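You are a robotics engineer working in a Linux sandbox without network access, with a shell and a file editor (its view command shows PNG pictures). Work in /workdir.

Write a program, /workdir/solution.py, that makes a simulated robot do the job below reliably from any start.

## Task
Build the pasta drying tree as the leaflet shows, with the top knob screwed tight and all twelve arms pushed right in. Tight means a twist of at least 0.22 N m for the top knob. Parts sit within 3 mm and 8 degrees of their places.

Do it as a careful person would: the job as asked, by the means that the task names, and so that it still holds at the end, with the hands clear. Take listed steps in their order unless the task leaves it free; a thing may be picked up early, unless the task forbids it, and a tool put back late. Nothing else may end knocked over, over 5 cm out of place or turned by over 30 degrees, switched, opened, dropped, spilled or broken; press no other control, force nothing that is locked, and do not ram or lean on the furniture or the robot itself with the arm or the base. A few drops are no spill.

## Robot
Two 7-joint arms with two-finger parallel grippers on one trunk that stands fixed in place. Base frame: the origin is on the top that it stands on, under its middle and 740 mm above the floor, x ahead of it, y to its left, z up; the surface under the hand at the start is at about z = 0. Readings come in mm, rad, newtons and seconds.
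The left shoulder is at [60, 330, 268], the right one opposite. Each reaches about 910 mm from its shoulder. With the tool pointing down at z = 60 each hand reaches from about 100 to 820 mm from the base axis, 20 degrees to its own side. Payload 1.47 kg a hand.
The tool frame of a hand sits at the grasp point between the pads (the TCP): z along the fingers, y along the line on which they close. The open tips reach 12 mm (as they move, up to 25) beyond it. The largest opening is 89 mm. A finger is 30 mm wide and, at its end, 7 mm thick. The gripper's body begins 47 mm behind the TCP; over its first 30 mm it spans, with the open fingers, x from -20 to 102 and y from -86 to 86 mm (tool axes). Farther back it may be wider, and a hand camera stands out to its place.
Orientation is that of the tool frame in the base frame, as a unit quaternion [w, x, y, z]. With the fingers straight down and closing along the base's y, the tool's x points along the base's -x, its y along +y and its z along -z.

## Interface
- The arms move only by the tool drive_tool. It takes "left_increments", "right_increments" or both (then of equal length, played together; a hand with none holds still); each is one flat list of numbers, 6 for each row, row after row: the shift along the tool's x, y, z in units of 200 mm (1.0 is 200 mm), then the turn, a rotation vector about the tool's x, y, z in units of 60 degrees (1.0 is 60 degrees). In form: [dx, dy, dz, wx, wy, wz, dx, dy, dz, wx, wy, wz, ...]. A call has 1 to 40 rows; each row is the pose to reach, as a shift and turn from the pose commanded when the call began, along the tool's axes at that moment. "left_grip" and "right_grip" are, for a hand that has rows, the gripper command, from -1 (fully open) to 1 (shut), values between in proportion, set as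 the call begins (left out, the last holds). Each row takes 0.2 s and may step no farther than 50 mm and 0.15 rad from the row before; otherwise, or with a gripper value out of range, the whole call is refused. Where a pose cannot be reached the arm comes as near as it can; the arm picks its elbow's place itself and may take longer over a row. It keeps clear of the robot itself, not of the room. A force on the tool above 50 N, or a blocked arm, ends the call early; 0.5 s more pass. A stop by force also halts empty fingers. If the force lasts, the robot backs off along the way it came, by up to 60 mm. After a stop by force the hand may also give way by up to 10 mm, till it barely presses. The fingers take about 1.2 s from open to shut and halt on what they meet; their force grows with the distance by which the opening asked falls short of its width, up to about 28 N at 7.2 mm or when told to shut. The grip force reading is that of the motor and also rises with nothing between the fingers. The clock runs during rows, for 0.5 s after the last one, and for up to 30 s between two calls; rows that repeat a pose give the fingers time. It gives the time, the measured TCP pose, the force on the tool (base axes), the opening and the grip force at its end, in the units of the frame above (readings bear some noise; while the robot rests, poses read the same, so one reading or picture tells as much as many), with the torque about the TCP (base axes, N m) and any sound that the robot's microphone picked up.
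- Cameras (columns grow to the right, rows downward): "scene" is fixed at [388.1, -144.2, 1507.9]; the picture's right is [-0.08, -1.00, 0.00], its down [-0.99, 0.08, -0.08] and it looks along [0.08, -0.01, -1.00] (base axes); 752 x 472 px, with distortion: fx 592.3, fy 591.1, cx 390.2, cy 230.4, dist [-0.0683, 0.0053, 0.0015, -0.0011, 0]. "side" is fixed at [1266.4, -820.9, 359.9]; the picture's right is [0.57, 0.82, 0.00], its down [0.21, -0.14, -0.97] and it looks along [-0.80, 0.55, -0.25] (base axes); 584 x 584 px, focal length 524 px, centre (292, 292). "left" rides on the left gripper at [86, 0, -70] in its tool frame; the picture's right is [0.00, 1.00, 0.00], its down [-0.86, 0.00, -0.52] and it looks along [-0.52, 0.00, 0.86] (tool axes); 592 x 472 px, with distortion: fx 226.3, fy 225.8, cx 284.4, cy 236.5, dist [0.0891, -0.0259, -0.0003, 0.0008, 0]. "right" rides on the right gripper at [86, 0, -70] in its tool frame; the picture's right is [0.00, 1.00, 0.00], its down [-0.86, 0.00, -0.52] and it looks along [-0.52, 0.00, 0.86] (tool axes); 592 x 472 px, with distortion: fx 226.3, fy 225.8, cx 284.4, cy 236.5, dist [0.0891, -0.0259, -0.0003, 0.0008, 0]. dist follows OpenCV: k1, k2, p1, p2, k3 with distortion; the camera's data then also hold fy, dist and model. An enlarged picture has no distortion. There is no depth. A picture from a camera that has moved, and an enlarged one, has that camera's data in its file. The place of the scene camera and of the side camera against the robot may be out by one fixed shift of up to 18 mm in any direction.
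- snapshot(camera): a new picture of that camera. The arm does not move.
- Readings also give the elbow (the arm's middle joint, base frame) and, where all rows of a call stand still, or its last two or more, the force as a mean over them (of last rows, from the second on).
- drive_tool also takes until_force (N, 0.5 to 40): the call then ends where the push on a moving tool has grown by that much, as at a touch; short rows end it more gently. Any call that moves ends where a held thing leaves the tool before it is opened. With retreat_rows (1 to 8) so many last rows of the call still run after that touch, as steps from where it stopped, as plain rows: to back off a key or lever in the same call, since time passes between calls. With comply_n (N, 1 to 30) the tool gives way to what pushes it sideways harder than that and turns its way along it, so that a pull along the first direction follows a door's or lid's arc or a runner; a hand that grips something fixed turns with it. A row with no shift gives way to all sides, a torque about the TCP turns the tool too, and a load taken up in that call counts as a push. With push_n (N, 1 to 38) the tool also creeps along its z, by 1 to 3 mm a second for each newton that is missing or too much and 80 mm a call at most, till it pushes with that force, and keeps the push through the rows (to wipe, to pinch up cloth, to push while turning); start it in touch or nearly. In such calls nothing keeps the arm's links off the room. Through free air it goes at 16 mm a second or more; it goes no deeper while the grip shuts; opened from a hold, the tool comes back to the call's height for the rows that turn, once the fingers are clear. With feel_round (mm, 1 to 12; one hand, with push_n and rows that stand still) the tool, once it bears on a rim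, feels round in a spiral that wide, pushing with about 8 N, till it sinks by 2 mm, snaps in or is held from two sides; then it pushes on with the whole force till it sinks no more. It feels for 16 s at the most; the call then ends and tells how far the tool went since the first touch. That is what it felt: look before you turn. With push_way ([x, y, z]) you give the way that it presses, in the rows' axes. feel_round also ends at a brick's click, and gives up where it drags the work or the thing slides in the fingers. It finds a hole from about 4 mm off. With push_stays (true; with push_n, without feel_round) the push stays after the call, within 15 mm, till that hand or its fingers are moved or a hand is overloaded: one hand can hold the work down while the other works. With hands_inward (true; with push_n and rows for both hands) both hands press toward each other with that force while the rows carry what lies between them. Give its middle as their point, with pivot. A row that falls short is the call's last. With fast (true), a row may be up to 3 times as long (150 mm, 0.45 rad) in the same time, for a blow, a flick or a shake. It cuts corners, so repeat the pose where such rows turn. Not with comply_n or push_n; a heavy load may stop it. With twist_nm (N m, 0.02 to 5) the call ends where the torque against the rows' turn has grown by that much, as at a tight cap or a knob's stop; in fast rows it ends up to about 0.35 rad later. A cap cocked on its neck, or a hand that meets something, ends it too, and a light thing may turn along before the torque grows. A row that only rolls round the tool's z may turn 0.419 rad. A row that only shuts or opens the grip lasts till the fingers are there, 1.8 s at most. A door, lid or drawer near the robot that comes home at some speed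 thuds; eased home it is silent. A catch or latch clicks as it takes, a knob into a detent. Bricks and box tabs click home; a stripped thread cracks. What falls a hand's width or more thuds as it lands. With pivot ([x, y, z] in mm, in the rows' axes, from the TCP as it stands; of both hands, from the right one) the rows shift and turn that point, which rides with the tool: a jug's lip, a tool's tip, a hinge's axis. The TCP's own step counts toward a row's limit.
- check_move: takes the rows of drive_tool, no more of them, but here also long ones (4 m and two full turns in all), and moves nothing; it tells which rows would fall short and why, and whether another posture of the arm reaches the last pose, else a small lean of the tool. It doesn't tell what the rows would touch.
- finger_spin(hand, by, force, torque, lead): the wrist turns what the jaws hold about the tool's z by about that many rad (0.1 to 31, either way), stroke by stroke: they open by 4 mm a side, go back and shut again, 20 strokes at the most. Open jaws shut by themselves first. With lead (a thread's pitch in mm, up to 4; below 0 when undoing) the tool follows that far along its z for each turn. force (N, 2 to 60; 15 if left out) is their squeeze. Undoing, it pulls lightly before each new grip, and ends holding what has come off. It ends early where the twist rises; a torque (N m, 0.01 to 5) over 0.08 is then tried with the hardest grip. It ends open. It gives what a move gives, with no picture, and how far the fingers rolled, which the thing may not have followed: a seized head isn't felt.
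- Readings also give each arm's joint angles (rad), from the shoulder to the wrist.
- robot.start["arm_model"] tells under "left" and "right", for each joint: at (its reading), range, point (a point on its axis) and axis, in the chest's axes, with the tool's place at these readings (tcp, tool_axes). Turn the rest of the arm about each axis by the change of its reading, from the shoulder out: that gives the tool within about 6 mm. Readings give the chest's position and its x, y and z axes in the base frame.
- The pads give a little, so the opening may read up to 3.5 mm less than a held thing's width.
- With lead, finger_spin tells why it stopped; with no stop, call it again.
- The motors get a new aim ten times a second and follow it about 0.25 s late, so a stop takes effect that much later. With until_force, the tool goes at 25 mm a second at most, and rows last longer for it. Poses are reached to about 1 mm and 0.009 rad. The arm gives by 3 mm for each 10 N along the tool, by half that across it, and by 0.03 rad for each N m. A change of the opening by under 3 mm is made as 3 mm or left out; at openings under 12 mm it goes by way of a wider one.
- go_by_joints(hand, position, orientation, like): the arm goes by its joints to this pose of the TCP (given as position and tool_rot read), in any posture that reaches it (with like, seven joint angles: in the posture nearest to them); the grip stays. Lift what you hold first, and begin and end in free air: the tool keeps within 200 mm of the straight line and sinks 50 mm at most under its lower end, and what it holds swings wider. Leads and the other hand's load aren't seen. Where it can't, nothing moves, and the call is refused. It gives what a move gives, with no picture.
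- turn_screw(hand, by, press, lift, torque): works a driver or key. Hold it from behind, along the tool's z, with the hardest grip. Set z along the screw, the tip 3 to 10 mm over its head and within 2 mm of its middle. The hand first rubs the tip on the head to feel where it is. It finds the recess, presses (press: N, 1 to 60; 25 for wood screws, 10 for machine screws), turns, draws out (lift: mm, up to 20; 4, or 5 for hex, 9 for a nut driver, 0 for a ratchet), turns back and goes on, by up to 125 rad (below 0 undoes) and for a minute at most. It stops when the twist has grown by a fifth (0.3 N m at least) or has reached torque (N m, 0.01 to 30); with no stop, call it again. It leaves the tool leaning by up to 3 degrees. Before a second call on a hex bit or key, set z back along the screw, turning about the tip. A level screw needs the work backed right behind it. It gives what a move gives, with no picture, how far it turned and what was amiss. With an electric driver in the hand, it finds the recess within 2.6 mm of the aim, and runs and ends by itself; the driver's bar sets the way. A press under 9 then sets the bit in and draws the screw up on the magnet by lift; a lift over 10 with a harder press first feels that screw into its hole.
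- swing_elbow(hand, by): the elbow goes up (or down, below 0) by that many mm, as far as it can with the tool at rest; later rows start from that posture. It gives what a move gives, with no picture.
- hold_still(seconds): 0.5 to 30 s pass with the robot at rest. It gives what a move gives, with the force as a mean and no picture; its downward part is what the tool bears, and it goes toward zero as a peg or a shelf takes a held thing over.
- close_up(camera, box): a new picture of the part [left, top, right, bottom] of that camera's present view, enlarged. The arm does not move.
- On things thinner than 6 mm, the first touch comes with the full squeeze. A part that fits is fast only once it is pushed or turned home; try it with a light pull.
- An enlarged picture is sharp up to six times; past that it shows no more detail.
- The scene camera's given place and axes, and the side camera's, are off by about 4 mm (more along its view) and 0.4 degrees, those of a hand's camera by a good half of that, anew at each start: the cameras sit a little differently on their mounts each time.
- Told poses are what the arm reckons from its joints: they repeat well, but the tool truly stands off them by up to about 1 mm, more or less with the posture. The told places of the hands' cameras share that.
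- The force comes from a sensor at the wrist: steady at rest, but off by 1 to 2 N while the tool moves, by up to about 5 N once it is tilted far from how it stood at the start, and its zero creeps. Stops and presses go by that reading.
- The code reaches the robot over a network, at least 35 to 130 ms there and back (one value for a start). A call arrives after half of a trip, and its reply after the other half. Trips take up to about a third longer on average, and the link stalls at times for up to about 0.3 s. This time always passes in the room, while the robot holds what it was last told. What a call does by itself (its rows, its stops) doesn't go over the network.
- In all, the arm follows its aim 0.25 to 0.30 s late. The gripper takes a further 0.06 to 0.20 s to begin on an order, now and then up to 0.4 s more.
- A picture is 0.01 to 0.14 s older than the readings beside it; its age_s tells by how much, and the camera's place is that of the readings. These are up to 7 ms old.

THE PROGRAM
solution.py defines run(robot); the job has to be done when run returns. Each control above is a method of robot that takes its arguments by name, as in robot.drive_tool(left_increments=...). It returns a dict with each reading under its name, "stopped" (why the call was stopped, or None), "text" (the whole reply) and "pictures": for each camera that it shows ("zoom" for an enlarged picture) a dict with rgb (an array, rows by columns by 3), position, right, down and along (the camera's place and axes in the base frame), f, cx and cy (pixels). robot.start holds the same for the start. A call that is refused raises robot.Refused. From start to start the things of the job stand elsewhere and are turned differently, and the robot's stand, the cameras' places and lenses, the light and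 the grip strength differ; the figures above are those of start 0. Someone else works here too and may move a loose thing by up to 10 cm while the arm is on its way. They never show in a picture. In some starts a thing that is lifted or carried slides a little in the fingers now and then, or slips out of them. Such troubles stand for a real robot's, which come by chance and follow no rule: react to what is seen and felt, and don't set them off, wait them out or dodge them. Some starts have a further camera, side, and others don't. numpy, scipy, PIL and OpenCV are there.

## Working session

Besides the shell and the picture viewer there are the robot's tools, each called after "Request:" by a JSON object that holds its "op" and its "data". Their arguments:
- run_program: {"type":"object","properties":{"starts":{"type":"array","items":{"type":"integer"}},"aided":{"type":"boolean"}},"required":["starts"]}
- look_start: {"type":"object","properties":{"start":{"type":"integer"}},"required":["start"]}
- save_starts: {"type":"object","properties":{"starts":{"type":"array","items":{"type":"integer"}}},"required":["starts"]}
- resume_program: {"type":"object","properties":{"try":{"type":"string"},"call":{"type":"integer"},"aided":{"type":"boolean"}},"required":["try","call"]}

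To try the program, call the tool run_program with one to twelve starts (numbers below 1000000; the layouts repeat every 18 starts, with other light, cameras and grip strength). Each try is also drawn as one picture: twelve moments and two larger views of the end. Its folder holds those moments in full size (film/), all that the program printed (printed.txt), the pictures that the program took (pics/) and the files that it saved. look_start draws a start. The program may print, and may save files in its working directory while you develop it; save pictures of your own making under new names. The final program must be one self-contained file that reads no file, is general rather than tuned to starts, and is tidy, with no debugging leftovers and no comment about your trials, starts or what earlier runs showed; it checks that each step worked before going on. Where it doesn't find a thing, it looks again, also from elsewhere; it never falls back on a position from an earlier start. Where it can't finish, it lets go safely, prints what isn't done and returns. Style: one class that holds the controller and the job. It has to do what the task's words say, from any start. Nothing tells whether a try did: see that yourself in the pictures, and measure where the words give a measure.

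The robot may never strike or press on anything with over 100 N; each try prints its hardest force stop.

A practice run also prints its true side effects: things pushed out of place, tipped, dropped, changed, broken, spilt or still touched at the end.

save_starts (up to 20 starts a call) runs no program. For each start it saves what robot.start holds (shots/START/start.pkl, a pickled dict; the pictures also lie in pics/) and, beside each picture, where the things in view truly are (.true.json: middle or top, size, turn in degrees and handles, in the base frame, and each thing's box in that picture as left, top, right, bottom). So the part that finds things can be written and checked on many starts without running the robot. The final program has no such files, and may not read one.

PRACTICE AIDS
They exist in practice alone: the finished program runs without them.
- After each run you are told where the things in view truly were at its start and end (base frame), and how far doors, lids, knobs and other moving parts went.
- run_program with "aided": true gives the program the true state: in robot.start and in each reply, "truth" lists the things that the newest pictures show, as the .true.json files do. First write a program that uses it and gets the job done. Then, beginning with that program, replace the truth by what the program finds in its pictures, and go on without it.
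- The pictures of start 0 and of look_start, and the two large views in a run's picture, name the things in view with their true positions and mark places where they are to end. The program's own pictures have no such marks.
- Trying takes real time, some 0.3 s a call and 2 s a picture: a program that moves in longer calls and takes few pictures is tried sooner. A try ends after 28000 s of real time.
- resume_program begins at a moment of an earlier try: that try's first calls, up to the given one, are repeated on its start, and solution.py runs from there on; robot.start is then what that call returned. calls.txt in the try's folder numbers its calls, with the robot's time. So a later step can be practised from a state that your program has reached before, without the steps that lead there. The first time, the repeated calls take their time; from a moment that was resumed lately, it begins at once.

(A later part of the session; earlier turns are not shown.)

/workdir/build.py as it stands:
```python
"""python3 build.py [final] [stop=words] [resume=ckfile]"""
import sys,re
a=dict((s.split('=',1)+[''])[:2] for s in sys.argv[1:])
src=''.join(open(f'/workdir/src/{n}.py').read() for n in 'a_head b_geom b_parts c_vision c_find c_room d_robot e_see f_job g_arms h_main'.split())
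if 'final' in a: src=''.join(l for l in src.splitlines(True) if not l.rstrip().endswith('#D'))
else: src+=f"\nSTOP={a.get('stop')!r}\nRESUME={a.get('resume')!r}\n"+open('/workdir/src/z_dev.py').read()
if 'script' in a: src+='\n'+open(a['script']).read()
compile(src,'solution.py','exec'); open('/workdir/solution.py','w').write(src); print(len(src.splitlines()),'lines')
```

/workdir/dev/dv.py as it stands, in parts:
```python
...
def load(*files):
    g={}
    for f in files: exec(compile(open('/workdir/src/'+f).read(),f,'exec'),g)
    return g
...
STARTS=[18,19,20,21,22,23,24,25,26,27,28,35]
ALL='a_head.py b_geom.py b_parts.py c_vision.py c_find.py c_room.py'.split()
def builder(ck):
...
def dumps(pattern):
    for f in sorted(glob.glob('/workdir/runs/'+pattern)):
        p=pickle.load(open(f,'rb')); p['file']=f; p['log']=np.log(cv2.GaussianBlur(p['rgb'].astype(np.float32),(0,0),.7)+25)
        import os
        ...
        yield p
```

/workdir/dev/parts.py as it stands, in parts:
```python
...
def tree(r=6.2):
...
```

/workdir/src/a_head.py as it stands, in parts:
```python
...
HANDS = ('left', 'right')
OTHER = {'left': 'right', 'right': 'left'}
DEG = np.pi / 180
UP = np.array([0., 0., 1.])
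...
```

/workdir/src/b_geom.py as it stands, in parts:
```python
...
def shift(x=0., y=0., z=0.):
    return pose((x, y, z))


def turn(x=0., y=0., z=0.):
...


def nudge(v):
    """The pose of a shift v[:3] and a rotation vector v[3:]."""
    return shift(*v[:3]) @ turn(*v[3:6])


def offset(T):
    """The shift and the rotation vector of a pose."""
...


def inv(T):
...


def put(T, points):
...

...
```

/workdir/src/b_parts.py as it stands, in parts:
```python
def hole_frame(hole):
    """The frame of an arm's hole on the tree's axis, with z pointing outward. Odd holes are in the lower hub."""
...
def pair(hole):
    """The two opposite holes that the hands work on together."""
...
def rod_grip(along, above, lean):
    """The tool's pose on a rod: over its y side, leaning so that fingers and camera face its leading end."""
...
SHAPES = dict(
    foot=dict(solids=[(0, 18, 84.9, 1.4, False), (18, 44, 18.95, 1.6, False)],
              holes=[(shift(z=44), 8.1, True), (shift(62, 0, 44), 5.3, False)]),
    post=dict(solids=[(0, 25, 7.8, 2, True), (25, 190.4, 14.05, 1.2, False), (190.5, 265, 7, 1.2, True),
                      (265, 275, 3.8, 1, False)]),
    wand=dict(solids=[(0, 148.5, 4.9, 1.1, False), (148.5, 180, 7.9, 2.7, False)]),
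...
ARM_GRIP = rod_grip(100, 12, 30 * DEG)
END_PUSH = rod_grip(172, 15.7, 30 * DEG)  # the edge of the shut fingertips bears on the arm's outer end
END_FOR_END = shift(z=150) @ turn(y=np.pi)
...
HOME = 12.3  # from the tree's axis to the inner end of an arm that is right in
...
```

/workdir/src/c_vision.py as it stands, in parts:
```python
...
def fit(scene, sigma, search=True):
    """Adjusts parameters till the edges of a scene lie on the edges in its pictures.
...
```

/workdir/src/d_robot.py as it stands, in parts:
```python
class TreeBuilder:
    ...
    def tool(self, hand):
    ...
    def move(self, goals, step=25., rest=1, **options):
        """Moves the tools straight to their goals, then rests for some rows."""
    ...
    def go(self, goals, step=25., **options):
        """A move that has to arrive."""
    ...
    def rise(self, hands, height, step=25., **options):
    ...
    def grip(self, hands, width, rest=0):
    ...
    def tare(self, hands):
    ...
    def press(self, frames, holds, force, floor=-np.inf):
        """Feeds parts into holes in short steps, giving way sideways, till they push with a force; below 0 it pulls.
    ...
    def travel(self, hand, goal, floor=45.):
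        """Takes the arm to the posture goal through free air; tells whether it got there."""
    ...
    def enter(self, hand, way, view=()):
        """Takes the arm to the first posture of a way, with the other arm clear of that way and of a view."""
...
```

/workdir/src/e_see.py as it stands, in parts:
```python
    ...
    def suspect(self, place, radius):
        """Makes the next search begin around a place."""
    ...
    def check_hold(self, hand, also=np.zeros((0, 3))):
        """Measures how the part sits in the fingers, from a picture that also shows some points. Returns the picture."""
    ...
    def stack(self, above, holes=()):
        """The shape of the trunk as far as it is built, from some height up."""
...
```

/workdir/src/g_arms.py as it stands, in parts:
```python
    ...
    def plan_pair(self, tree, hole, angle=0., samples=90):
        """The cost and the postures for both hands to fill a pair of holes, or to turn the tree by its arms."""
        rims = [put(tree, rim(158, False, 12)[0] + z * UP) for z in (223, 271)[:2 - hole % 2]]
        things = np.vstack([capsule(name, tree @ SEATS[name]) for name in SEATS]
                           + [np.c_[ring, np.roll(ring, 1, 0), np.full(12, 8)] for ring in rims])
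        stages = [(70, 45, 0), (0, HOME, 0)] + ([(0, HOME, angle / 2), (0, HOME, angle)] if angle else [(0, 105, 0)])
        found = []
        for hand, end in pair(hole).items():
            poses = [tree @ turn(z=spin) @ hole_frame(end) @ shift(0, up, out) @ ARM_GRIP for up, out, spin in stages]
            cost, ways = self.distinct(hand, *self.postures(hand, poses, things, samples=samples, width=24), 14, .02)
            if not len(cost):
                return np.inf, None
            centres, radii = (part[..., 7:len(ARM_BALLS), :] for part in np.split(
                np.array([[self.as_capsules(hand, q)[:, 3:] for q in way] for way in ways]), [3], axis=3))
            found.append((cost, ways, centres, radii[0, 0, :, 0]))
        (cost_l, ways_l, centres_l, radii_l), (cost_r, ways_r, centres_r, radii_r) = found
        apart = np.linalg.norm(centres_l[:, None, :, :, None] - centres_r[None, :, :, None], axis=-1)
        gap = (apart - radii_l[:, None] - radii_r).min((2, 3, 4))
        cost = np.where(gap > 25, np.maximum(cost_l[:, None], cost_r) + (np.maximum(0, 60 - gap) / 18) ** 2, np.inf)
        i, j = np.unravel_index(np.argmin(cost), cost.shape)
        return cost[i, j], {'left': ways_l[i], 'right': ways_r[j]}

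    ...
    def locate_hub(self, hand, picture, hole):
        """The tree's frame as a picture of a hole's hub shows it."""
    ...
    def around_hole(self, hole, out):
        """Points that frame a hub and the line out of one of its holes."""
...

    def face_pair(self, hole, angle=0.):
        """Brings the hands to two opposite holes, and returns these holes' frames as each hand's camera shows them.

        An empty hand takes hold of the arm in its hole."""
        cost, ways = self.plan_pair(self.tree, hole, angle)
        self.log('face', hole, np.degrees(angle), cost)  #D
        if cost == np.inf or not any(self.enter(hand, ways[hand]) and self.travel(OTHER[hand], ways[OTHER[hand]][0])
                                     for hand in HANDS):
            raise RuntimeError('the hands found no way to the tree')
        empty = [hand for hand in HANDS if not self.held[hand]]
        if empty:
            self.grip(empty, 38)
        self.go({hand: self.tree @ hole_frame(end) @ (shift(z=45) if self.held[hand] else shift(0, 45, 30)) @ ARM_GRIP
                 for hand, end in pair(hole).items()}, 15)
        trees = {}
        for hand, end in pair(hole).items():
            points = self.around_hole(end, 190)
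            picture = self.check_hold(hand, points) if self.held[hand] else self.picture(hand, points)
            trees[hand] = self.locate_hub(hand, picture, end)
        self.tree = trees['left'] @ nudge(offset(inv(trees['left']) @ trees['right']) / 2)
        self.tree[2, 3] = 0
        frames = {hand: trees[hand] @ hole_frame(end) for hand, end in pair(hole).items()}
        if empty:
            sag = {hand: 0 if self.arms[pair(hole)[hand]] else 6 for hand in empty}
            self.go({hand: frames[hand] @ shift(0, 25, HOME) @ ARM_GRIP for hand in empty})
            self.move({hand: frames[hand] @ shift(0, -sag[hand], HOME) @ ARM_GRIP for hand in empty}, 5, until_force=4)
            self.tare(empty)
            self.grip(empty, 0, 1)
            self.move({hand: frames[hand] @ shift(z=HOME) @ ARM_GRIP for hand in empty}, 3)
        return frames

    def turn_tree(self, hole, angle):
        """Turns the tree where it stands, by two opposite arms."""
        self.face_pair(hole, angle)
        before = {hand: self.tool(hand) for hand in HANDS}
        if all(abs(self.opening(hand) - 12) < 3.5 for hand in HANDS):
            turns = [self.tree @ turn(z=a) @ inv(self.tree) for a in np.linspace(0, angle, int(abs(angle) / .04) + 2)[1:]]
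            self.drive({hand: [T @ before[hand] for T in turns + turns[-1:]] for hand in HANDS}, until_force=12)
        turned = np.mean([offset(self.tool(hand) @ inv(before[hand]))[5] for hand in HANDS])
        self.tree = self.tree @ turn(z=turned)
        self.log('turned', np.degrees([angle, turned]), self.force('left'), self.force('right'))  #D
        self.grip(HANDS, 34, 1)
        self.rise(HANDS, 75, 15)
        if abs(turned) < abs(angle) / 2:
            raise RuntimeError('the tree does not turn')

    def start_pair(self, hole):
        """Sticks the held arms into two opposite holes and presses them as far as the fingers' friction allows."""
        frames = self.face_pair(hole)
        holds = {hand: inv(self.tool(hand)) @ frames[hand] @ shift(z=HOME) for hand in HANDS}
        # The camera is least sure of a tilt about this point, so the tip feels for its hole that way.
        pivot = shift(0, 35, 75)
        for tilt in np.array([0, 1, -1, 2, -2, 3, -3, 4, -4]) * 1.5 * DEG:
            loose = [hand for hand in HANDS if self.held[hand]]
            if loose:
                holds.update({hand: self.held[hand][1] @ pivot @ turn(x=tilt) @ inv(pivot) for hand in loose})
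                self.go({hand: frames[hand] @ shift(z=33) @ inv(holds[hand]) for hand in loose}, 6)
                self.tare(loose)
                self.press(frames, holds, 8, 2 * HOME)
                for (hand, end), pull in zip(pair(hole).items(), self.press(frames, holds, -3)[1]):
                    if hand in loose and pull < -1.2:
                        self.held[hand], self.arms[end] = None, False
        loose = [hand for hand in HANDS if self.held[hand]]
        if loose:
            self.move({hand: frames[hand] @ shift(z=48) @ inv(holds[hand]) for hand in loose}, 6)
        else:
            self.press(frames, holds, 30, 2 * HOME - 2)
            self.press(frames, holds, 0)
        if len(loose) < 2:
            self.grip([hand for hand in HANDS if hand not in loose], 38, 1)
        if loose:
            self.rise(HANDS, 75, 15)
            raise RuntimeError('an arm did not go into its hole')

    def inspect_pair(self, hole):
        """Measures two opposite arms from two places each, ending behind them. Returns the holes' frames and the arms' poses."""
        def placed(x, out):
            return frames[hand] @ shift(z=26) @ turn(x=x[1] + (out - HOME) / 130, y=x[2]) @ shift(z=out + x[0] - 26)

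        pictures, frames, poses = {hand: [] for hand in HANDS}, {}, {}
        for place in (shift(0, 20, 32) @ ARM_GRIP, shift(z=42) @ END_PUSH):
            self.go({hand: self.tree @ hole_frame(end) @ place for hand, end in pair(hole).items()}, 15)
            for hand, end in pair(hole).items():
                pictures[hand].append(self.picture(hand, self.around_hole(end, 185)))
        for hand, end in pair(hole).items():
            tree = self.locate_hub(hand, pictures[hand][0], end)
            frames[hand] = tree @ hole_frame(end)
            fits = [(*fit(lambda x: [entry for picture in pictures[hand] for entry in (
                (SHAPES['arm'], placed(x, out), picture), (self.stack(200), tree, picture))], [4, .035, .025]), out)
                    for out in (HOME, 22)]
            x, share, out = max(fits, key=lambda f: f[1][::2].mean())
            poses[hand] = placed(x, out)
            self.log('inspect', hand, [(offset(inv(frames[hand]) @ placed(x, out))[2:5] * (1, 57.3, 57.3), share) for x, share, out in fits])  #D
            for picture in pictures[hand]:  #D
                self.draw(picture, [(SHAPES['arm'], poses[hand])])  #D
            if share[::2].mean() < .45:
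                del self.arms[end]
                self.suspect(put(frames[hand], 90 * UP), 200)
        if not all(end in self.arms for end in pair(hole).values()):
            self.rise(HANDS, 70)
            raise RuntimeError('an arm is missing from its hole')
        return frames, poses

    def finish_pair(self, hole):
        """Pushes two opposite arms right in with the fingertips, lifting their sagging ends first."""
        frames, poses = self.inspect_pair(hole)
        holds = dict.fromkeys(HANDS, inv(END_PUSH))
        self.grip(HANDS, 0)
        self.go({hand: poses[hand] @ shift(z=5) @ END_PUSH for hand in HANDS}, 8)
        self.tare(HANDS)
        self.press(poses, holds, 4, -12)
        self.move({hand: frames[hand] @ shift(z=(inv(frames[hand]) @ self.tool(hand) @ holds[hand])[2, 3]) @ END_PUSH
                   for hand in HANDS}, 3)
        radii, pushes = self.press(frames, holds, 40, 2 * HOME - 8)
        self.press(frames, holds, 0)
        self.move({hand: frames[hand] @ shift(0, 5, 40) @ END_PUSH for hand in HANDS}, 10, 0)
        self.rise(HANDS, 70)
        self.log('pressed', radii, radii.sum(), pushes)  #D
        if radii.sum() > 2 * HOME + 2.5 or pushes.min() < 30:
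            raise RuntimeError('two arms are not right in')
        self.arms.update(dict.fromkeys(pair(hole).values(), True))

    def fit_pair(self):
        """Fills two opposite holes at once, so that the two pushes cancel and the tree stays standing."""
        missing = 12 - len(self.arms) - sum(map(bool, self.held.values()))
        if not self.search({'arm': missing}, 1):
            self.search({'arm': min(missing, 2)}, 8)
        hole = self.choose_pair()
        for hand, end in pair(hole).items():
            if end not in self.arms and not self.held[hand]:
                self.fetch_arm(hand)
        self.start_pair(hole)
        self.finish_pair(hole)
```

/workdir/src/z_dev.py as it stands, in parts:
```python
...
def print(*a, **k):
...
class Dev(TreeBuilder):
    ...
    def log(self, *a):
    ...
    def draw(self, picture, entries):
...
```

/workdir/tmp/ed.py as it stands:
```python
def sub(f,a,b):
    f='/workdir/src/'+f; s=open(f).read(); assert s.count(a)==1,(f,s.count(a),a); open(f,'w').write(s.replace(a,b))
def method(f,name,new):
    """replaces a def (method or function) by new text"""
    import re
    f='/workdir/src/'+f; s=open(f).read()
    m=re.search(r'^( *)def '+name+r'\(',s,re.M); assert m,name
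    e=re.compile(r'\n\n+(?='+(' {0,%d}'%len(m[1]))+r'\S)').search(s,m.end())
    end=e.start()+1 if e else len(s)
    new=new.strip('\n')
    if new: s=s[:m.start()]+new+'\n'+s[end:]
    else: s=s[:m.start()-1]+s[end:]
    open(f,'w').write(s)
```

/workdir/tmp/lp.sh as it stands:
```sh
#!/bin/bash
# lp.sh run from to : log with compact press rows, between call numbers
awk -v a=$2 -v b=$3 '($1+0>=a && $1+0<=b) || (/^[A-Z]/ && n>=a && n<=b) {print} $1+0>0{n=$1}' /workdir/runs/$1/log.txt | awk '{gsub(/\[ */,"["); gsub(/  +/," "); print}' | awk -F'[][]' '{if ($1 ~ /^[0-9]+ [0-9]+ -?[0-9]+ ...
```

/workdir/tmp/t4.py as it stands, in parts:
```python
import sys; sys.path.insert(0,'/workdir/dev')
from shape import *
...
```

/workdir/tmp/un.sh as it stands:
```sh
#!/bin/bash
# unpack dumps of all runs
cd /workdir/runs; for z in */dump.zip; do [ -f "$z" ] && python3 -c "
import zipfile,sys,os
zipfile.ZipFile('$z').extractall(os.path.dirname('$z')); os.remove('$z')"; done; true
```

View /workdir/tmp/m.jpg

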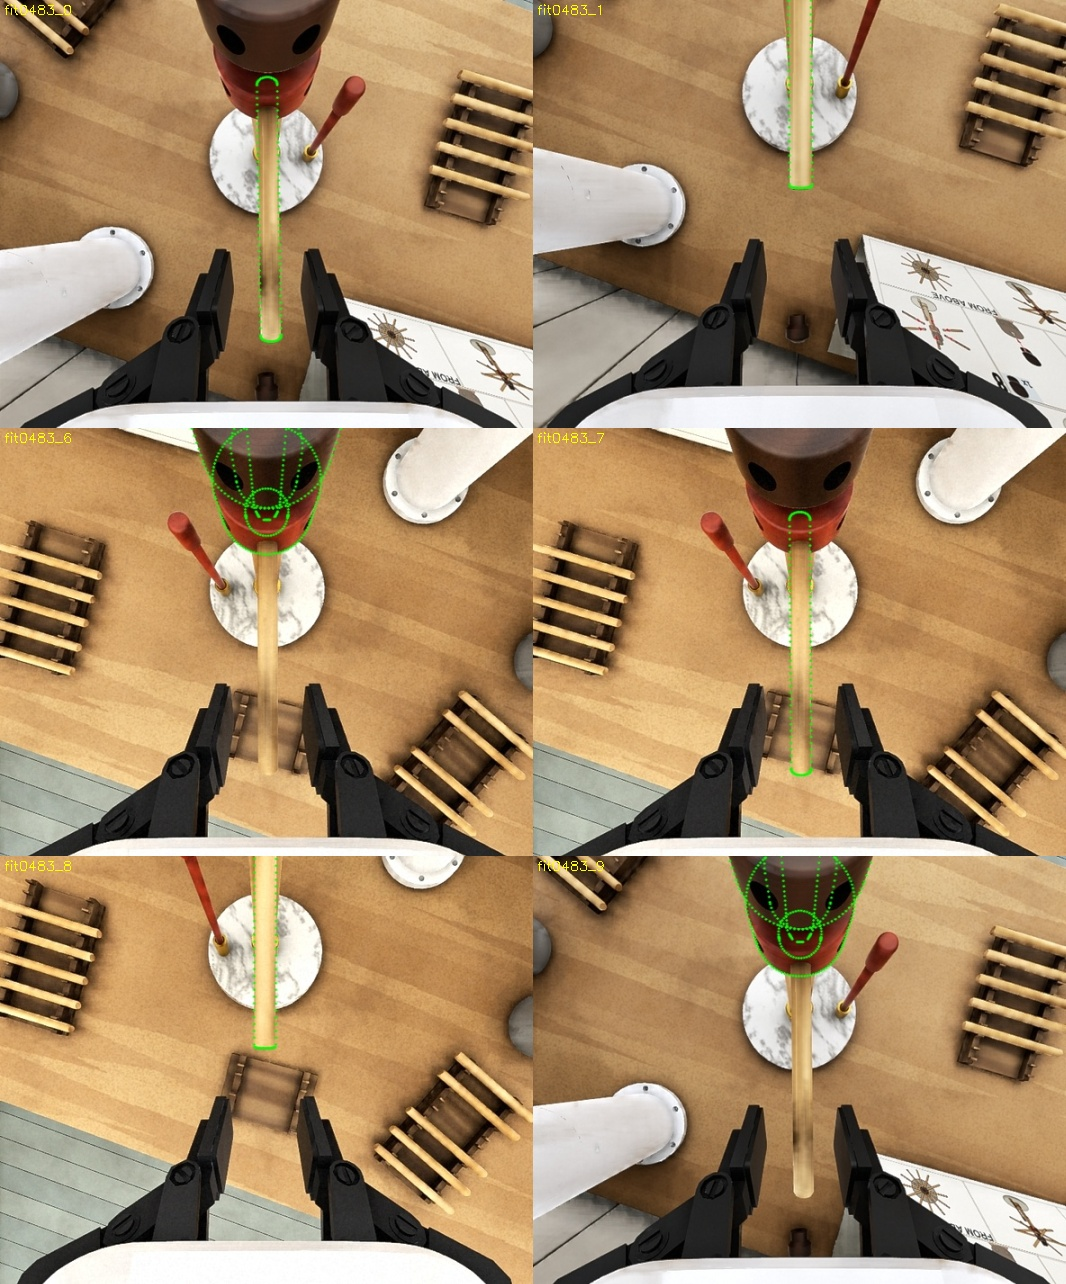

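```bash
cd /workdir; cat > tmp/t5.py <<'E'
import sys; sys.path.insert(0,'/workdir/dev')
from dv import *
from types import SimpleNamespace as NS
G=NS(**load(*ALL))
P=[p for p in dumps('023_start40/pic0*.pkl') if p['by']=='inspect_pair']
for i in range(0,len(P),4):
  for k,hand in enumerate(G.HANDS):
    pics=[P[i+k],P[i+2+k]]; tree=pics[0]['tree']; end=G.pair(9)[hand]; fr=tree@G.hole_frame(end)
    hub=dict(solids=[(209,237,29,2,False)])
    out=[]
    for ss in (1e-5,.03):
        def placed(x): return fr@G.shift(x[4],0,26)@G.turn(x=x[1],y=x[2])@G.shift(z=14+x[0]-26)@np.diag([1+x[3],1+x[3],1,1])
        x,sh=G.fit(lambda x:[e for p in pics for e in ((G.SHAPES['arm'],placed(x),p),(hub,tree,p))],[4,.035,.025,ss,.5])
        out.append(np.r_[14+x[0],np.degrees(x[1:3]),x[3]*100,sh[::2]])
    t=[t['centre'] for t in pics[0]['truth'] if 'arm' in t['name'] and t['centre'][2]>100 and np.linalg.norm(G.put(fr,[0,0,90])-t['centre'])<30]
    print(pics[0]['n'],hand,*out,G.put(G.inv(fr),t[0]) if t else None)
E
python3 tmp/t5.py
```

```text
410 left [20.9   1.57  0.83 -0.    0.8   0.96] [20.9   1.57  0.83 -0.12  0.8   0.96] [ 1.59 -2.   96.25]
411 right [12.43 -0.4   0.78 -0.    0.8   0.82] [12.43 -0.41  0.77 -0.27  0.8   0.82] [ 1.75  0.   88.21]
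479 left [12.75 -0.43 -0.07 -0.    0.85  0.88] [12.76 -0.47 -0.08 -0.93  0.83  0.87] [-0.44  0.   88.48]
480 right [11.77 -1.65  0.52 -0.    0.88  0.8 ] [11.77 -1.69  0.51 -0.69  0.88  0.79] [ 0.92  1.   87.38]
531 left [12.11  0.97 -0.41 -0.    0.86  0.88] [12.11  0.91 -0.42 -0.62  0.85  0.88] [ 0.11 -1.   88.26]
532 right [12.27 -0.3  -0.24 -0.    0.94  0.92] [12.27 -0.34 -0.25 -0.7   0.94  0.92] [-0.54  0.   88.02]
588 left [13.23  0.43  0.55 -0.    0.78  0.91] [13.23  0.4   0.54 -0.58  0.78  0.91] [ 1.12 -1.   88.94]
589 right [12.3   0.81  1.3  -0.    0.89  0.92] [12.28  0.79  1.3  -0.14  0.89  0.92] [ 1.59 -1.   87.  ]
647 left [13.07 -0.2  -0.21 -0.    0.77  0.88] [13.07 -0.24 -0.21 -0.89  0.78  0.87] [-0.23  0.   88.35]
648 right [11.68 -1.32 -0.07 -0.    0.89  0.83] [11.69 -1.37 -0.09 -1.14  0.88  0.84] [-0.2   1.   87.94]
705 left [12.61  0.58  0.34 -0.    0.78  0.9 ] [12.61  0.57  0.33 -0.14  0.78  0.9 ] [ 0.99 -1.   88.75]
706 right [12.17 -0.52  0.26 -0.    0.9   0.78] [12.16 -0.55  0.26 -0.41  0.9   0.76] [ 0.81  0.   87.61]
766 left [12.23  0.02  0.53 -0.    0.79  0.94] [12.23 -0.03  0.53 -0.86  0.8   0.94] [ 1.16  0.   88.52]
767 right [12.1  -1.74  0.75 -0.    0.9   0.89] [12.1  -1.79  0.74 -0.82  0.9   0.87] [ 0.64  1.   87.84]
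```

```bash
cd /workdir; python3 - <<'E'
import sys; sys.path.insert(0,'tmp')
from ed import *
sub('b_parts.py',"END_PUSH = rod_grip(172, 15.7, 30 * DEG)  # the edge of the shut fingertips bears on the arm's outer end",
 "END_PUSH = rod_grip(168, 6, 8 * DEG)  # the narrow side of the shut fingers bears on the arm's outer end")
method('g_arms.py','face_pair','''
    def face_pair(self, hole, angle=0.):
        """Brings the hands to two opposite holes, with the empty ones open."""
        cost, ways = self.plan_pair(self.tree, hole, angle)
        self.log('face', hole, np.degrees(angle), cost)  #D
        if cost == np.inf or not any(self.enter(hand, ways[hand]) and self.travel(OTHER[hand], ways[OTHER[hand]][0])
                                     for hand in HANDS):
            raise RuntimeError('the hands found no way to the tree')
        empty = [hand for hand in HANDS if not self.held[hand]]
        if empty:
            self.grip(empty, 38)

    def aim_pair(self, hole):
        """The frames of two opposite holes, as each hand's camera shows them. An empty hand takes hold of the arm there."""
        self.go({hand: self.tree @ hole_frame(end) @ (shift(z=45) if self.held[hand] else shift(0, 45, 30)) @ ARM_GRIP
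                 for hand, end in pair(hole).items()}, 15)
        trees = {}
        for hand, end in pair(hole).items():
            points = self.around_hole(end, 190)
            picture = self.check_hold(hand, points) if self.held[hand] else self.picture(hand, points)
            trees[hand] = self.locate_hub(hand, picture, end)
        self.settle(trees)
        frames = {hand: trees[hand] @ hole_frame(end) for hand, end in pair(hole).items()}
        sag = {hand: 0 if self.arms[end] else 6 for hand, end in pair(hole).items() if not self.held[hand]}
        if sag:
            self.go({hand: frames[hand] @ shift(0, 25, HOME) @ ARM_GRIP for hand in sag})
            self.go({hand: frames[hand] @ shift(0, -sag[hand], HOME) @ ARM_GRIP for hand in sag}, 5, until_force=5)
            self.tare(sag)
            self.grip(sag, 0, 1)
            self.move({hand: frames[hand] @ shift(z=HOME) @ ARM_GRIP for hand in sag}, 3)
        return frames

    def settle(self, trees):
        """Takes the mean of what the two cameras tell of the tree's frame."""
        self.tree = trees['left'] @ nudge(offset(inv(trees['left']) @ trees['right']) / 2)
        self.tree[2, 3] = 0
''')
sub('g_arms.py',"""        self.face_pair(hole, angle)
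        before""","""        self.face_pair(hole, angle)
        self.aim_pair(hole)
        before""")
sub('g_arms.py',"frames = self.face_pair(hole)","frames = self.aim_pair(hole)")
method('g_arms.py','inspect_pair','''
    def inspect_pair(self, hole):
        """Measures two opposite arms from two places each. Returns the holes' frames and the arms' poses."""
        def placed(x):
            return frames[hand] @ shift(z=26) @ turn(x=x[1] + .02, y=x[2]) @ shift(z=x[0] - 10)

        pictures, trees, frames, poses = {hand: [] for hand in HANDS}, {}, {}, {}
        for up, out in ((28, 28), (28, 105)):
            self.go({hand: self.tree @ hole_frame(end) @ shift(0, up, out) @ ARM_GRIP for hand, end in pair(hole).items()}, 20)
            for hand, end in pair(hole).items():
                pictures[hand].append(self.picture(hand, self.around_hole(end, 185)))
        for hand, end in pair(hole).items():
            trees[hand] = self.locate_hub(hand, pictures[hand][0], end)
            frames[hand] = trees[hand] @ hole_frame(end)
            x, share = fit(lambda x: [(shape, T, picture) for picture in pictures[hand] for shape, T in (
                (SHAPES['arm'], placed(x)), (self.stack(200), trees[hand]))], [5, .045, .03])
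            poses[hand] = placed(x)
            self.log('inspect', hand, offset(inv(frames[hand]) @ poses[hand])[2:5] * (1, 57.3, 57.3), share)  #D
            for picture in pictures[hand]:  #D
                self.draw(picture, [(SHAPES['arm'], poses[hand])])  #D
            if share[::2].mean() < .45:
                del self.arms[end]
                self.suspect(put(frames[hand], 90 * UP), 200)
        self.settle(trees)
        if not all(end in self.arms for end in pair(hole).values()):
            self.rise(HANDS, 45)
            raise RuntimeError('an arm is missing from its hole')
        return frames, poses
''')
method('g_arms.py','finish_pair','''
    def push_pair(self, frames, poses):
        """Pushes two opposite arms by their outer ends, lifting them level first."""
        holds = dict.fromkeys(HANDS, inv(END_PUSH))
        self.go({hand: poses[hand] @ shift(0, 4, 28) @ END_PUSH for hand in HANDS}, 15, width=0)
        self.go({hand: poses[hand] @ shift(z=4) @ END_PUSH for hand in HANDS}, 8)
        self.tare(HANDS)
        self.press(poses, holds, 4, -12)
        self.move({hand: frames[hand] @ shift(z=(inv(frames[hand]) @ self.tool(hand) @ holds[hand])[2, 3]) @ END_PUSH
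                   for hand in HANDS}, 3)
        radii, pushes = self.press(frames, holds, 40, 2 * HOME - 8)
        self.log('pressed', radii, radii.sum(), pushes)  #D
        self.press(frames, holds, 0)
        self.move({hand: frames[hand] @ shift(0, 5, 40) @ END_PUSH for hand in HANDS}, 10, 0)
        self.move({hand: frames[hand] @ shift(0, 40, 95) @ ARM_GRIP for hand in HANDS}, 15, 0, width=38)
''')
sub('g_arms.py',"""        self.start_pair(hole)
        self.finish_pair(hole)
""","""        self.face_pair(hole)
        if any(self.held.values()):
            self.start_pair(hole)
        for pushes in range(3):
            frames, poses = self.inspect_pair(hole)
            home = pushes and all((inv(frames[hand]) @ poses[hand])[2, 3] < HOME + 1.6 for hand in HANDS)
            if home or pushes == 2:
                break
            self.push_pair(frames, poses)
        self.rise(HANDS, 45)
        if not home:
            raise RuntimeError('two arms are not right in')
        self.arms.update(dict.fromkeys(pair(hole).values(), True))
""")
sub('g_arms.py',"""        stages = [(70, 45, 0), (0, HOME, 0)] + ([(0, HOME, angle / 2), (0, HOME, angle)] if angle else [(0, 105, 0)])
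""","""        stages = [(0, shift(0, 70, 45) @ ARM_GRIP)] + [(spin, shift(z=HOME) @ ARM_GRIP) for spin in np.unique([0, .5, 1] if angle else 0) * angle]
        stages += [(0, shift(0, 28, 105) @ ARM_GRIP), (0, shift(z=HOME) @ END_PUSH)] * (not angle)
""")
sub('g_arms.py',"@ hole_frame(end) @ shift(0, up, out) @ ARM_GRIP for up, out, spin in stages]","@ hole_frame(end) @ T for spin, T in stages]")
sub('g_arms.py',"np.unique([0, .5, 1] if angle else 0) * angle]","np.linspace(0, angle, 3 if angle else 1)]")
E
python3 build.py resume=/workdir/runs/017_start40/ck0343.pkl; cat tmp/wall.py
```

```text
1885 lines
import sys; sys.path.insert(0,'/workdir/dev')
from dv import *
ims=[]
for s in (36,37,39,40,41,42,43,44,46):
    ck=sorted(glob.glob(f'/workdir/runs/017_start{s}/ck*'))[-1]; b,G=builder(ck); P=b.cloud; S=G.SHOULDER['right']
    # table's front edge gives the direction
    T=G.MAP[G.level_cells(P,0,12,1)]; T=T[T[:,0]>-150]
    w,a=min((np.ptp(np.percentile(T@G.heading(a),[.3,99.7])),a) for a in np.radians(np.arange(-180,-80,.25)))
    W=P[(P[:,2]>280)&(P[:,2]<420)&((P-S)@G.heading(a)>60)]
    n=G.heading(a); d=(P-S)@n
    H=G.height_map(b.cloud,b.known); line=S+np.arange(0,300,2.)[:,None]*n; edge=np.argmax(H[G.cells_under(line)]>1000)*2
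    im=np.zeros((300,260,3),np.uint8); ok=(d>-120)&(d<399)&(P[:,2]>-50)&(P[:,2]<549)
    im[(275-P[ok,2]/2).astype(int).clip(0,299),((d[ok]+120)/2).astype(int)]=255
    for ckk in sorted(glob.glob(f'/workdir/runs/017_start{s}/ck*'))[-3:] if s==42 else [ck]:
        bb,_=builder(ckk)
        for c in bb.as_capsules('right',bb.joints('right'))[:12]: cv2.circle(im,(int(60+(c[:3]-S)@n/2),int(275-c[2]/2)),int(c[6]/2),(0,255,0))
        if s==42: print(bb.joints('right'))
    cv2.line(im,(int(60+edge/2),0),(int(60+edge/2),399),(0,0,255)); cv2.putText(im,f'{s} {edge:.0f} {np.degrees(a):.0f} w{w:.0f}',(5,15),0,.5,(0,255,255)); ims.append(im)
cv2.imwrite('/workdir/tmp/r.png',np.vstack([np.hstack(ims[:5]),np.hstack(ims[5:]+[ims[0]*0])]))
```

Request:
{"op": "resume_program", "data": {"try": "017_start40", "call": 343, "aided": true}}

```text
start 40: the program ran to its end; ended at 2183 s after 1470 calls; force stops 0; side effects: none; picture: runs/024_start40/film.png
truly, at the start (base frame, mm): marble foot middle [348.0, -279.0, 22.0], turned 6.0 degrees; beech post middle [437.0, -50.0, 30.0], turned 51.0 degrees; noodle wand middle [417.0, -102.0, 21.0], turned 51.0 degrees; beech spacer middle [211.0, -90.0, 10.0], turned -163.0 degrees; cherry hub middle [500.0, -369.0, 14.0], turned -143.0 degrees; drying arm middle [713.0, -340.0, 22.0], turned 138.0 degrees; drying arm middle [689.0, -367.0, 22.0], turned 138.0 degrees; drying arm middle [665.0, -394.0, 22.0], turned 138.0 degrees; drying arm middle [641.0, -421.0, 22.0], turned 138.0 degrees; drying arm middle [617.0, -448.0, 22.0], turned 138.0 degrees; drying arm middle [593.0, -475.0, 22.0], turned 138.0 degrees; walnut hub middle [610.0, -211.0, 14.0], turned 118.0 degrees; drying arm middle [288.0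, 123.0, 22.0], turned 115.0 degrees; drying arm middle [255.0, 108.0, 22.0], turned 115.0 degrees; drying arm middle [221.0, 93.0, 22.0], turned 115.0 degrees; drying arm middle [188.0, 78.0, 22.0], turned 115.0 degrees
truly, at the end (base frame, mm): marble foot middle [349.0, -277.0, 22.0], turned 5.0 degrees; beech post middle [349.0, -277.0, 157.0], turned -114.0 degrees; noodle wand middle [406.0, -302.0, 108.0], turned 72.0 degrees; beech spacer middle [349.0, -277.0, 247.0], turned -97.0 degrees; cherry hub middle [349.0, -277.0, 223.0], turned -174.0 degrees; drying arm middle [713.0, -340.0, 22.0], turned 138.0 degrees; drying arm middle [690.0, -367.0, 22.0], turned 138.0 degrees; drying arm middle [665.0, -395.0, 22.0], turned 138.0 degrees; drying arm middle [641.0, -422.0, 22.0], turned 138.0 degrees; drying arm middle [618.0, -448.0, 22.0], turned 138.0 degrees; drying arm middle [488.0, -372.0, 6.0], turned -118.0 degrees; walnut hub middle [349.0, -277.0, 271.0], turned 66.0 degrees; drying arm middle [287.0, 123.0, 22.0], turned 115.0 degrees; drying arm middle [255.0, 108.0, 22.0], turned 115.0 degrees; drying arm middle [221.0, 92.0, 22.0], turned 115.0 degrees; drying arm middle [394.0, -175.0, 20.0], turned -114.0 degrees
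Could not push in 12 arms: an arm did not go into its hole
Could not push in 12 arms: an arm did not go into its hole
Could not push in 12 arms: an arm did not go into its hole
Could not push in 12 arms: an arm did not go into its hole
Could not push in 12 arms: an arm did not go into its hole
Could not push in 12 arms: an arm did not go into its hole
Could not push in 12 arms: an arm did not go into its hole
Not done: push in 12 arms
```

```bash
cd /workdir; tmp/un.sh; tmp/lp.sh 024_start40 343 425 200 | cut -c1-190 | head -80
```

```text
343 556 == push in 12 arms cpu 1 real 1
343 556 ease [50. 50. 50. 5.6 3.1 2.4 2.1 1.7 4.3 2.8 4.6 50. 50. 50. 50. ]
343 556 pair 9 -114 2.85
343 556 fetch_arm left left [190.12 77.44 22. ] [3.8, 3.8, 2.8]
350 566 measure arm [188.3 76.84 22. ] [114.62 0. ] [0.97, 0.55] (1.0, 21.4, -0.2) True
352 571 ! drive_tool stopped in row 13 (left hand): the force on the tool changed by as much as was asked
354 574 take left arm [1.1 0.13 -2.71] 12.2
356 576 fetch_arm right right [592.94 -473.11 22. ] [1.9, 2.2, 2.5, 2.8]
361 583 measure arm [592.52 -474.65 22. ] [138.39 0. ] [1.0, 0.55] (1.0, 21.6, -0.2) True
364 589 take right arm [1.12 0.24 -0.51] 12.2
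366 592 face 9 0.0 2.61
377 610 hold left arm [0.24 0.03 0.12] [-0.08 0.03 0. ] [0.8] [3.7 -0.08 -2.65] [-0.07 2.73 0. ] [0.61]
377 610 locate left [0.29 -0.9 -0.14] [-0.11 0.26 -0.33] [0.97 0.79]
378 610 hold right arm [-0.08 0.02 0.06] [0. -0.01 0. ] [0.48] [3.29 0.22 -1.19] [-0.17 3.06 0. ] [0.56]
378 610 locate right [-0.18 -0.38 -0.15] [0.13 0.16 -0.74] [0.97 0.56]
380 613 8  0.2 0.2 33. -0.2 -0.1 33.3 | 0. 0. 0. 0. 0. 0.
381 614 8  -0.1 0. 30.8 0.1 -0.2 31.  | 0.1 0.1 -0.3 -0.3 0.1 0. 
382 615 8  0.3 -0.4 28.8 0.3 -0.2 28.9 | 0. 0. -0.2 -0.5 -0.3 0.1
383 616 8  -0.7 0.4 26.7 0.2 0.6 27.1 | 0. -0.2 -0.1 -0.5 -0.3 0.4
384 617 8  -0.3 0.2 24.9 -0.4 0.4 25.  | -0.2 0.3 1.1 -0.1 0.3 1.9
385 618 8  -1.2 0.4 25. 0.5 0.1 25.  | 0.3 0.8 5.6 -0.5 0.8 6.2
386 620 8  -0.8 0.2 25.7 0.6 -0. 24.2 | 0.1 0.9 7.7 -0.1 0.4 8.5
386 620 -3  -0.8 0.2 25.7 0.6 -0. 24.2 | 0.1 0.9 7.7 -0.1 0.4 8.5
387 621 -3  1.3 -0.1 24.5 -0.2 -0.1 25.7 | -0.4 0.4 1. -0.7 -0.6 1.2
388 622 -3  1.5 0. 26.2 0. -0.1 27.7 | -0.1 0.1 -0.6 -0.1 -0.4 0.2
389 623 -3  0.2 -0.3 27.4 -0.3 0.9 30.1 | 0.2 0.8 -1. 0.2 -0.1 0.2
390 624 -3  -0.1 -0.4 28.4 -0.6 -0.3 31.5 | -0. 0. -1.5 -0.2 -0.3 0.1
391 625 -3  -0.1 -0.4 29. 0.4 -0.5 33.5 | 0. -1. -2.3 -0.4 -0.3 -0. 
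392 626 -3  -0.2 -0.3 29. 0.4 0.5 34.9 | -0. -0.4 -2.5 -0. -0.3 -0.1
393 627 -3  -0.2 -0.3 29. -1. 0.4 36.5 | 0.1 -0.6 -2.4 -0. -0.2 0.1
394 628 -3  0.4 -0.5 29.4 -0. -0.6 38.7 | -0. -0.7 -3. -0.2 -0.3 -0. 
396 630 8  0.6 -0.3 29.4 0.2 0.3 33.1 | -0. -0.6 -2.7 0. 0. 0. 
397 631 8  0.4 -0.2 28.4 0.1 0.3 32.  | 0.2 -1.1 -1.5 0.1 0.1 0.4
398 632 8  -0.8 0.5 26.1 0.5 0.3 30.9 | 0. -0.8 -0.1 0.1 0.1 0.7
399 634 8  0.4 0.7 26. -0.5 0.2 28.9 | -0.1 -0.9 -0.3 -0.3 0.1 0.3
400 634 8  0.2 0.7 23.9 -0.6 -0.8 27.  | 0. -0.3 -0.1 -0.3 0.1 0.3
401 636 8  -0.2 -0.2 22.7 0.5 -0.4 26.3 | 0.6 0.4 2.6 0.4 -0.2 2.8
402 637 8  -1.4 -0.1 23.5 1.2 -0.3 25.3 | 1.2 1.1 6.6 1. -1. 6.8
403 638 8  -1.3 -0.4 23.4 0.2 -0.1 25.4 | 1.2 1.1 7.6 1. -1.4 7.6
403 638 -3  -1.3 -0.4 23.4 0.2 -0.1 25.4 | 1.2 1.1 7.6 1. -1.4 7.6
404 639 -3  1.6 -0. 22.8 -1. 0.8 26.2 | -0.4 -0.6 0.1 -0.1 -0.2 0.6
405 640 -3  0.1 -0.2 24.4 -0.1 -0. 28.3 | 0. -0.8 -0.2 -0.1 0.2 0.3
406 641 -3  -0.1 0.7 25.4 0.8 -0. 30.2 | 0.2 -0.9 -0.2 -0.3 0.2 0.1
407 642 -3  -0.5 0.7 27.3 -0.5 -0.1 32.3 | -0.1 -0.5 -0.7 -0. 0.4 0.1
408 643 -3  0.3 -0.1 28.3 0.5 0.6 33.5 | -0.6 0.7 -1.7 -0.4 0.1 0.2
409 644 -3  0.5 0. 28.7 -0.6 -0.7 35.5 | -0.2 0.6 -2.3 0.3 -0.1 0.3
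410 645 -3  0.6 -0. 28.9 -0.1 0.6 37.6 | -0.2 0.4 -2. -0.2 0.1 0.1
411 646 -3  0.1 -0.4 29.5 0.8 -0.1 38.7 | 0.1 0. -2.9 -0.5 0.1 0. 
413 649 8  0.1 -0.4 29.6 -1.3 -0.3 33.4 | 0. 0. -2.6 0. 0. 0. 
414 650 8  -0.9 -0.5 29.1 -0.4 0.7 33.4 | 0.1 0.2 -2.1 -0.4 0.1 -0.1
415 651 8  1.1 -0.6 29.6 0.5 -0.4 32.5 | -0.5 -0.8 -2.2 -0.4 0.1 -0. 
416 652 8  -0.1 -0.2 27.4 0.5 -0.5 31.4 | -0. -0.9 -0.3 -0.5 0.1 0.1
417 653 8  -0.4 0.4 27.3 -0.1 0.3 29.3 | -0.1 -1. -0.5 -0.5 0. 0.2
418 654 8  0.5 0.1 25.2 -1.1 -0.9 27.3 | 0. -0.8 0.1 -0.6 0.2 0.4
419 655 8  0.1 0. 24.8 1.1 0.9 26.5 | 0.3 -0.2 2.6 -0.3 -0.6 3.1
420 656 8  -1.2 -0.2 25. 1.5 0.3 26.2 | 1.4 0.7 6.4 0.7 0.2 7. 
421 657 8  -1.6 -0. 25.1 0.9 -0. 25.9 | 1.3 0.2 8. 0.8 -0.3 8.4
421 657 -3  -1.6 -0. 25.1 0.9 -0. 25.9 | 1.3 0.2 8. 0.8 -0.3 8.4
422 658 -3  1.2 0.1 24.1 -1.8 0.1 27.2 | -0.2 -0.5 1.8 -0.1 0.1 2.1
423 659 -3  0.7 0.2 25.6 -0.7 0.5 29.3 | -0.5 -1. -0.4 -0.6 -0.3 0.1
424 660 -3  0.3 0.3 27.3 0. 0.3 31.3 | -0.1 -0.2 -0.7 -0.4 0.1 0.4
425 661 -3  0.3 0.1 28.4 -0.1 -0.2 33.3 | -0.2 -0.1 -1.8 -0.4 0.1 0.3
```

```bash
cd /workdir; tmp/lp.sh 024_start40 378 1100 200 | awk '$3=="-3"&&p=="8"{print} $3!="-3"&&$3!="8"{print} {p=$3}' | cut -c1-170 | head -48; cd runs/024_start40; python3 ../../tmp/mont.py /workdir/tmp/m.jpg 2 0.9 $(ls fit0377* | head -1) $(ls fit0378* | head -1)  $(ls fit05* | head -4)
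```

```text
378 610 hold right arm [-0.08 0.02 0.06] [0. -0.01 0. ] [0.48] [3.29 0.22 -1.19] [-0.17 3.06 0. ] [0.56]
378 610 locate right [-0.18 -0.38 -0.15] [0.13 0.16 -0.74] [0.97 0.56]
386 620 -3  -0.8 0.2 25.7 0.6 -0. 24.2 | 0.1 0.9 7.7 -0.1 0.4 8.5
403 638 -3  -1.3 -0.4 23.4 0.2 -0.1 25.4 | 1.2 1.1 7.6 1. -1.4 7.6
421 657 -3  -1.6 -0. 25.1 0.9 -0. 25.9 | 1.3 0.2 8. 0.8 -0.3 8.4
437 674 -3  -1.4 0.3 23.4 1.6 -0.3 23.9 | 0.8 0.2 7.1 0.9 -0.4 7.3
453 692 -3  -1.4 -0.6 26.3 0.6 0.1 26.1 | 1. 0.3 8.5 1.3 -0.1 8.9
476 716 -3  -0.9 -0.5 18.4 0.3 0.7 12.1 | 0.6 1.7 7.9 1.1 -0.4 7.4
493 735 -3  -1. -1. 26.8 0.9 -0.8 26.6 | 0.6 0. 7.4 0.3 -1.2 7.9
517 760 -3  -1. -1.2 18.6 0.6 -0.8 10.3 | 0.7 0.6 8.1 0.3 -0.2 7.9
533 778 -3  -1.8 -0.3 26.1 1.3 -0.2 28.3 | 0.7 1.2 8. 0.6 -1.7 8.7
Could not push in 12 arms: an arm did not go into its hole
544 791 == push in 12 arms cpu 3 real 628
544 791 pair 9 -115 2.87
544 791 face 9 0.0 2.39
549 796 locate left [-0.39 0.17 -0.29] [-0. -0.12 0. ] [0.85]
550 796 hold right arm [0.54 0.04 -0.18] [-0.07 0.05 -0. ] [0.5] [1.01 0.06 -1.55] [-0.14 -0.21 -0. ] [0.6]
550 796 locate right [-0.82 0.86 -0.2 ] [0.15 0.04 0.03] [0.99 0.61]
566 817 -3  -0.4 -0.4 10.1 -0.3 -0.3 13.4 | 0. -1.3 1. 0.2 -0.1 0.9
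603 856 -3  -0.8 0.2 10.8 0.9 -0.1 12.  | 0.7 0.7 2.7 0.6 0.2 2.3
636 892 -3  -0.5 0.1 18. 0.2 -0.1 22.2 | 0.7 1.9 7.4 0.2 -0.8 8.8
664 922 -3  0.5 0.2 11.2 0.3 -0.2 12.3 | -0.2 1.2 1. 0.2 0.3 -0.2
692 952 -3  -1. -0.2 18.8 0.9 -0.1 22.9 | 0.6 1.3 7.4 0.7 -0.2 9.2
728 990 -3  -0.2 0.7 10.7 0.8 -0.5 12.5 | 0.2 0.5 0.8 -0.2 -0.1 0.3
752 1016 -3  -1.1 0.1 19. 1. 0. 23.7 | 0.9 1.9 7.9 0.8 0.2 9.9
780 1046 -3  -0.2 -0.4 10.3 -0.6 0.2 12.8 | 0.1 -0.1 -0. -0. 0.2 -0.1
803 1071 -3  -0.2 -0.6 18.6 -0.3 0.1 25.1 | 0.5 0.4 7. 0. 0.3 8. 
Could not push in 12 arms: an arm did not go into its hole
815 1086 == push in 12 arms cpu 5 real 1371
815 1086 pair 9 -115 2.87
815 1086 face 9 0.0 2.44
821 1091 locate left [0.11 1.8 -0.37] [0.03 -0.24 0. ] [0.86]
822 1091 hold right arm [0.14 0.02 -0.09] [-0.09 0.01 -0. ] [0.58] [0.57 0.01 -0.19] [-0.12 -0.4 0. ] [0.62]
822 1091 locate right [-0.15 2. -0.04] [0.02 -0.05 0.33] [0.97 0.58]
838 1112 -3  0.4 -0.3 10.7 -0.6 0.4 13.5 | 0.5 -0.9 0.9 0. -0.1 0.3
873 1151 -3  -1.1 0.2 14.4 0.1 0.1 13.8 | 0.8 0.8 8.4 0.2 0.2 9.9
892 1171 -3  -1.2 0.4 15.5 0.5 0. 15.6 | 1. 0.7 7.4 0.9 -2.1 7.7
913 1194 -3  -1.3 -1. 14. 0.6 0.7 12.4 | 0.9 1. 7.4 0.7 0.5 7.7
934 1217 -3  -1.8 0.2 16.5 0.2 0.5 16.3 | 0.8 1.8 7.8 0.5 -1.4 8.2
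956 1240 -3  -1. -0.1 13.9 1.2 0.2 10.8 | 1. 1.1 8.2 0.9 0.5 8.6
976 1262 -3  -1.4 0.4 17. 0.5 -0. 16.6 | 0.7 1.9 7.8 0.6 -2.3 8.4
996 1284 -3  0.4 -0.2 11.6 0.7 -0. 11.8 | -0.1 0.6 3. -0.2 0.1 0.4
1014 1303 -3  -1.6 0.4 17.8 1.2 0.6 17.2 | 0.2 1.4 7.7 -0.3 -0.7 8.3
1024 1315 ! drive_tool heard: thud
Could not push in 12 arms: an arm did not go into its hole
1025 1317 == push in 12 arms cpu 6 real 1856
1025 1317 pair 9 -114 2.86
1025 1317 face 9 0.0 2.34
```

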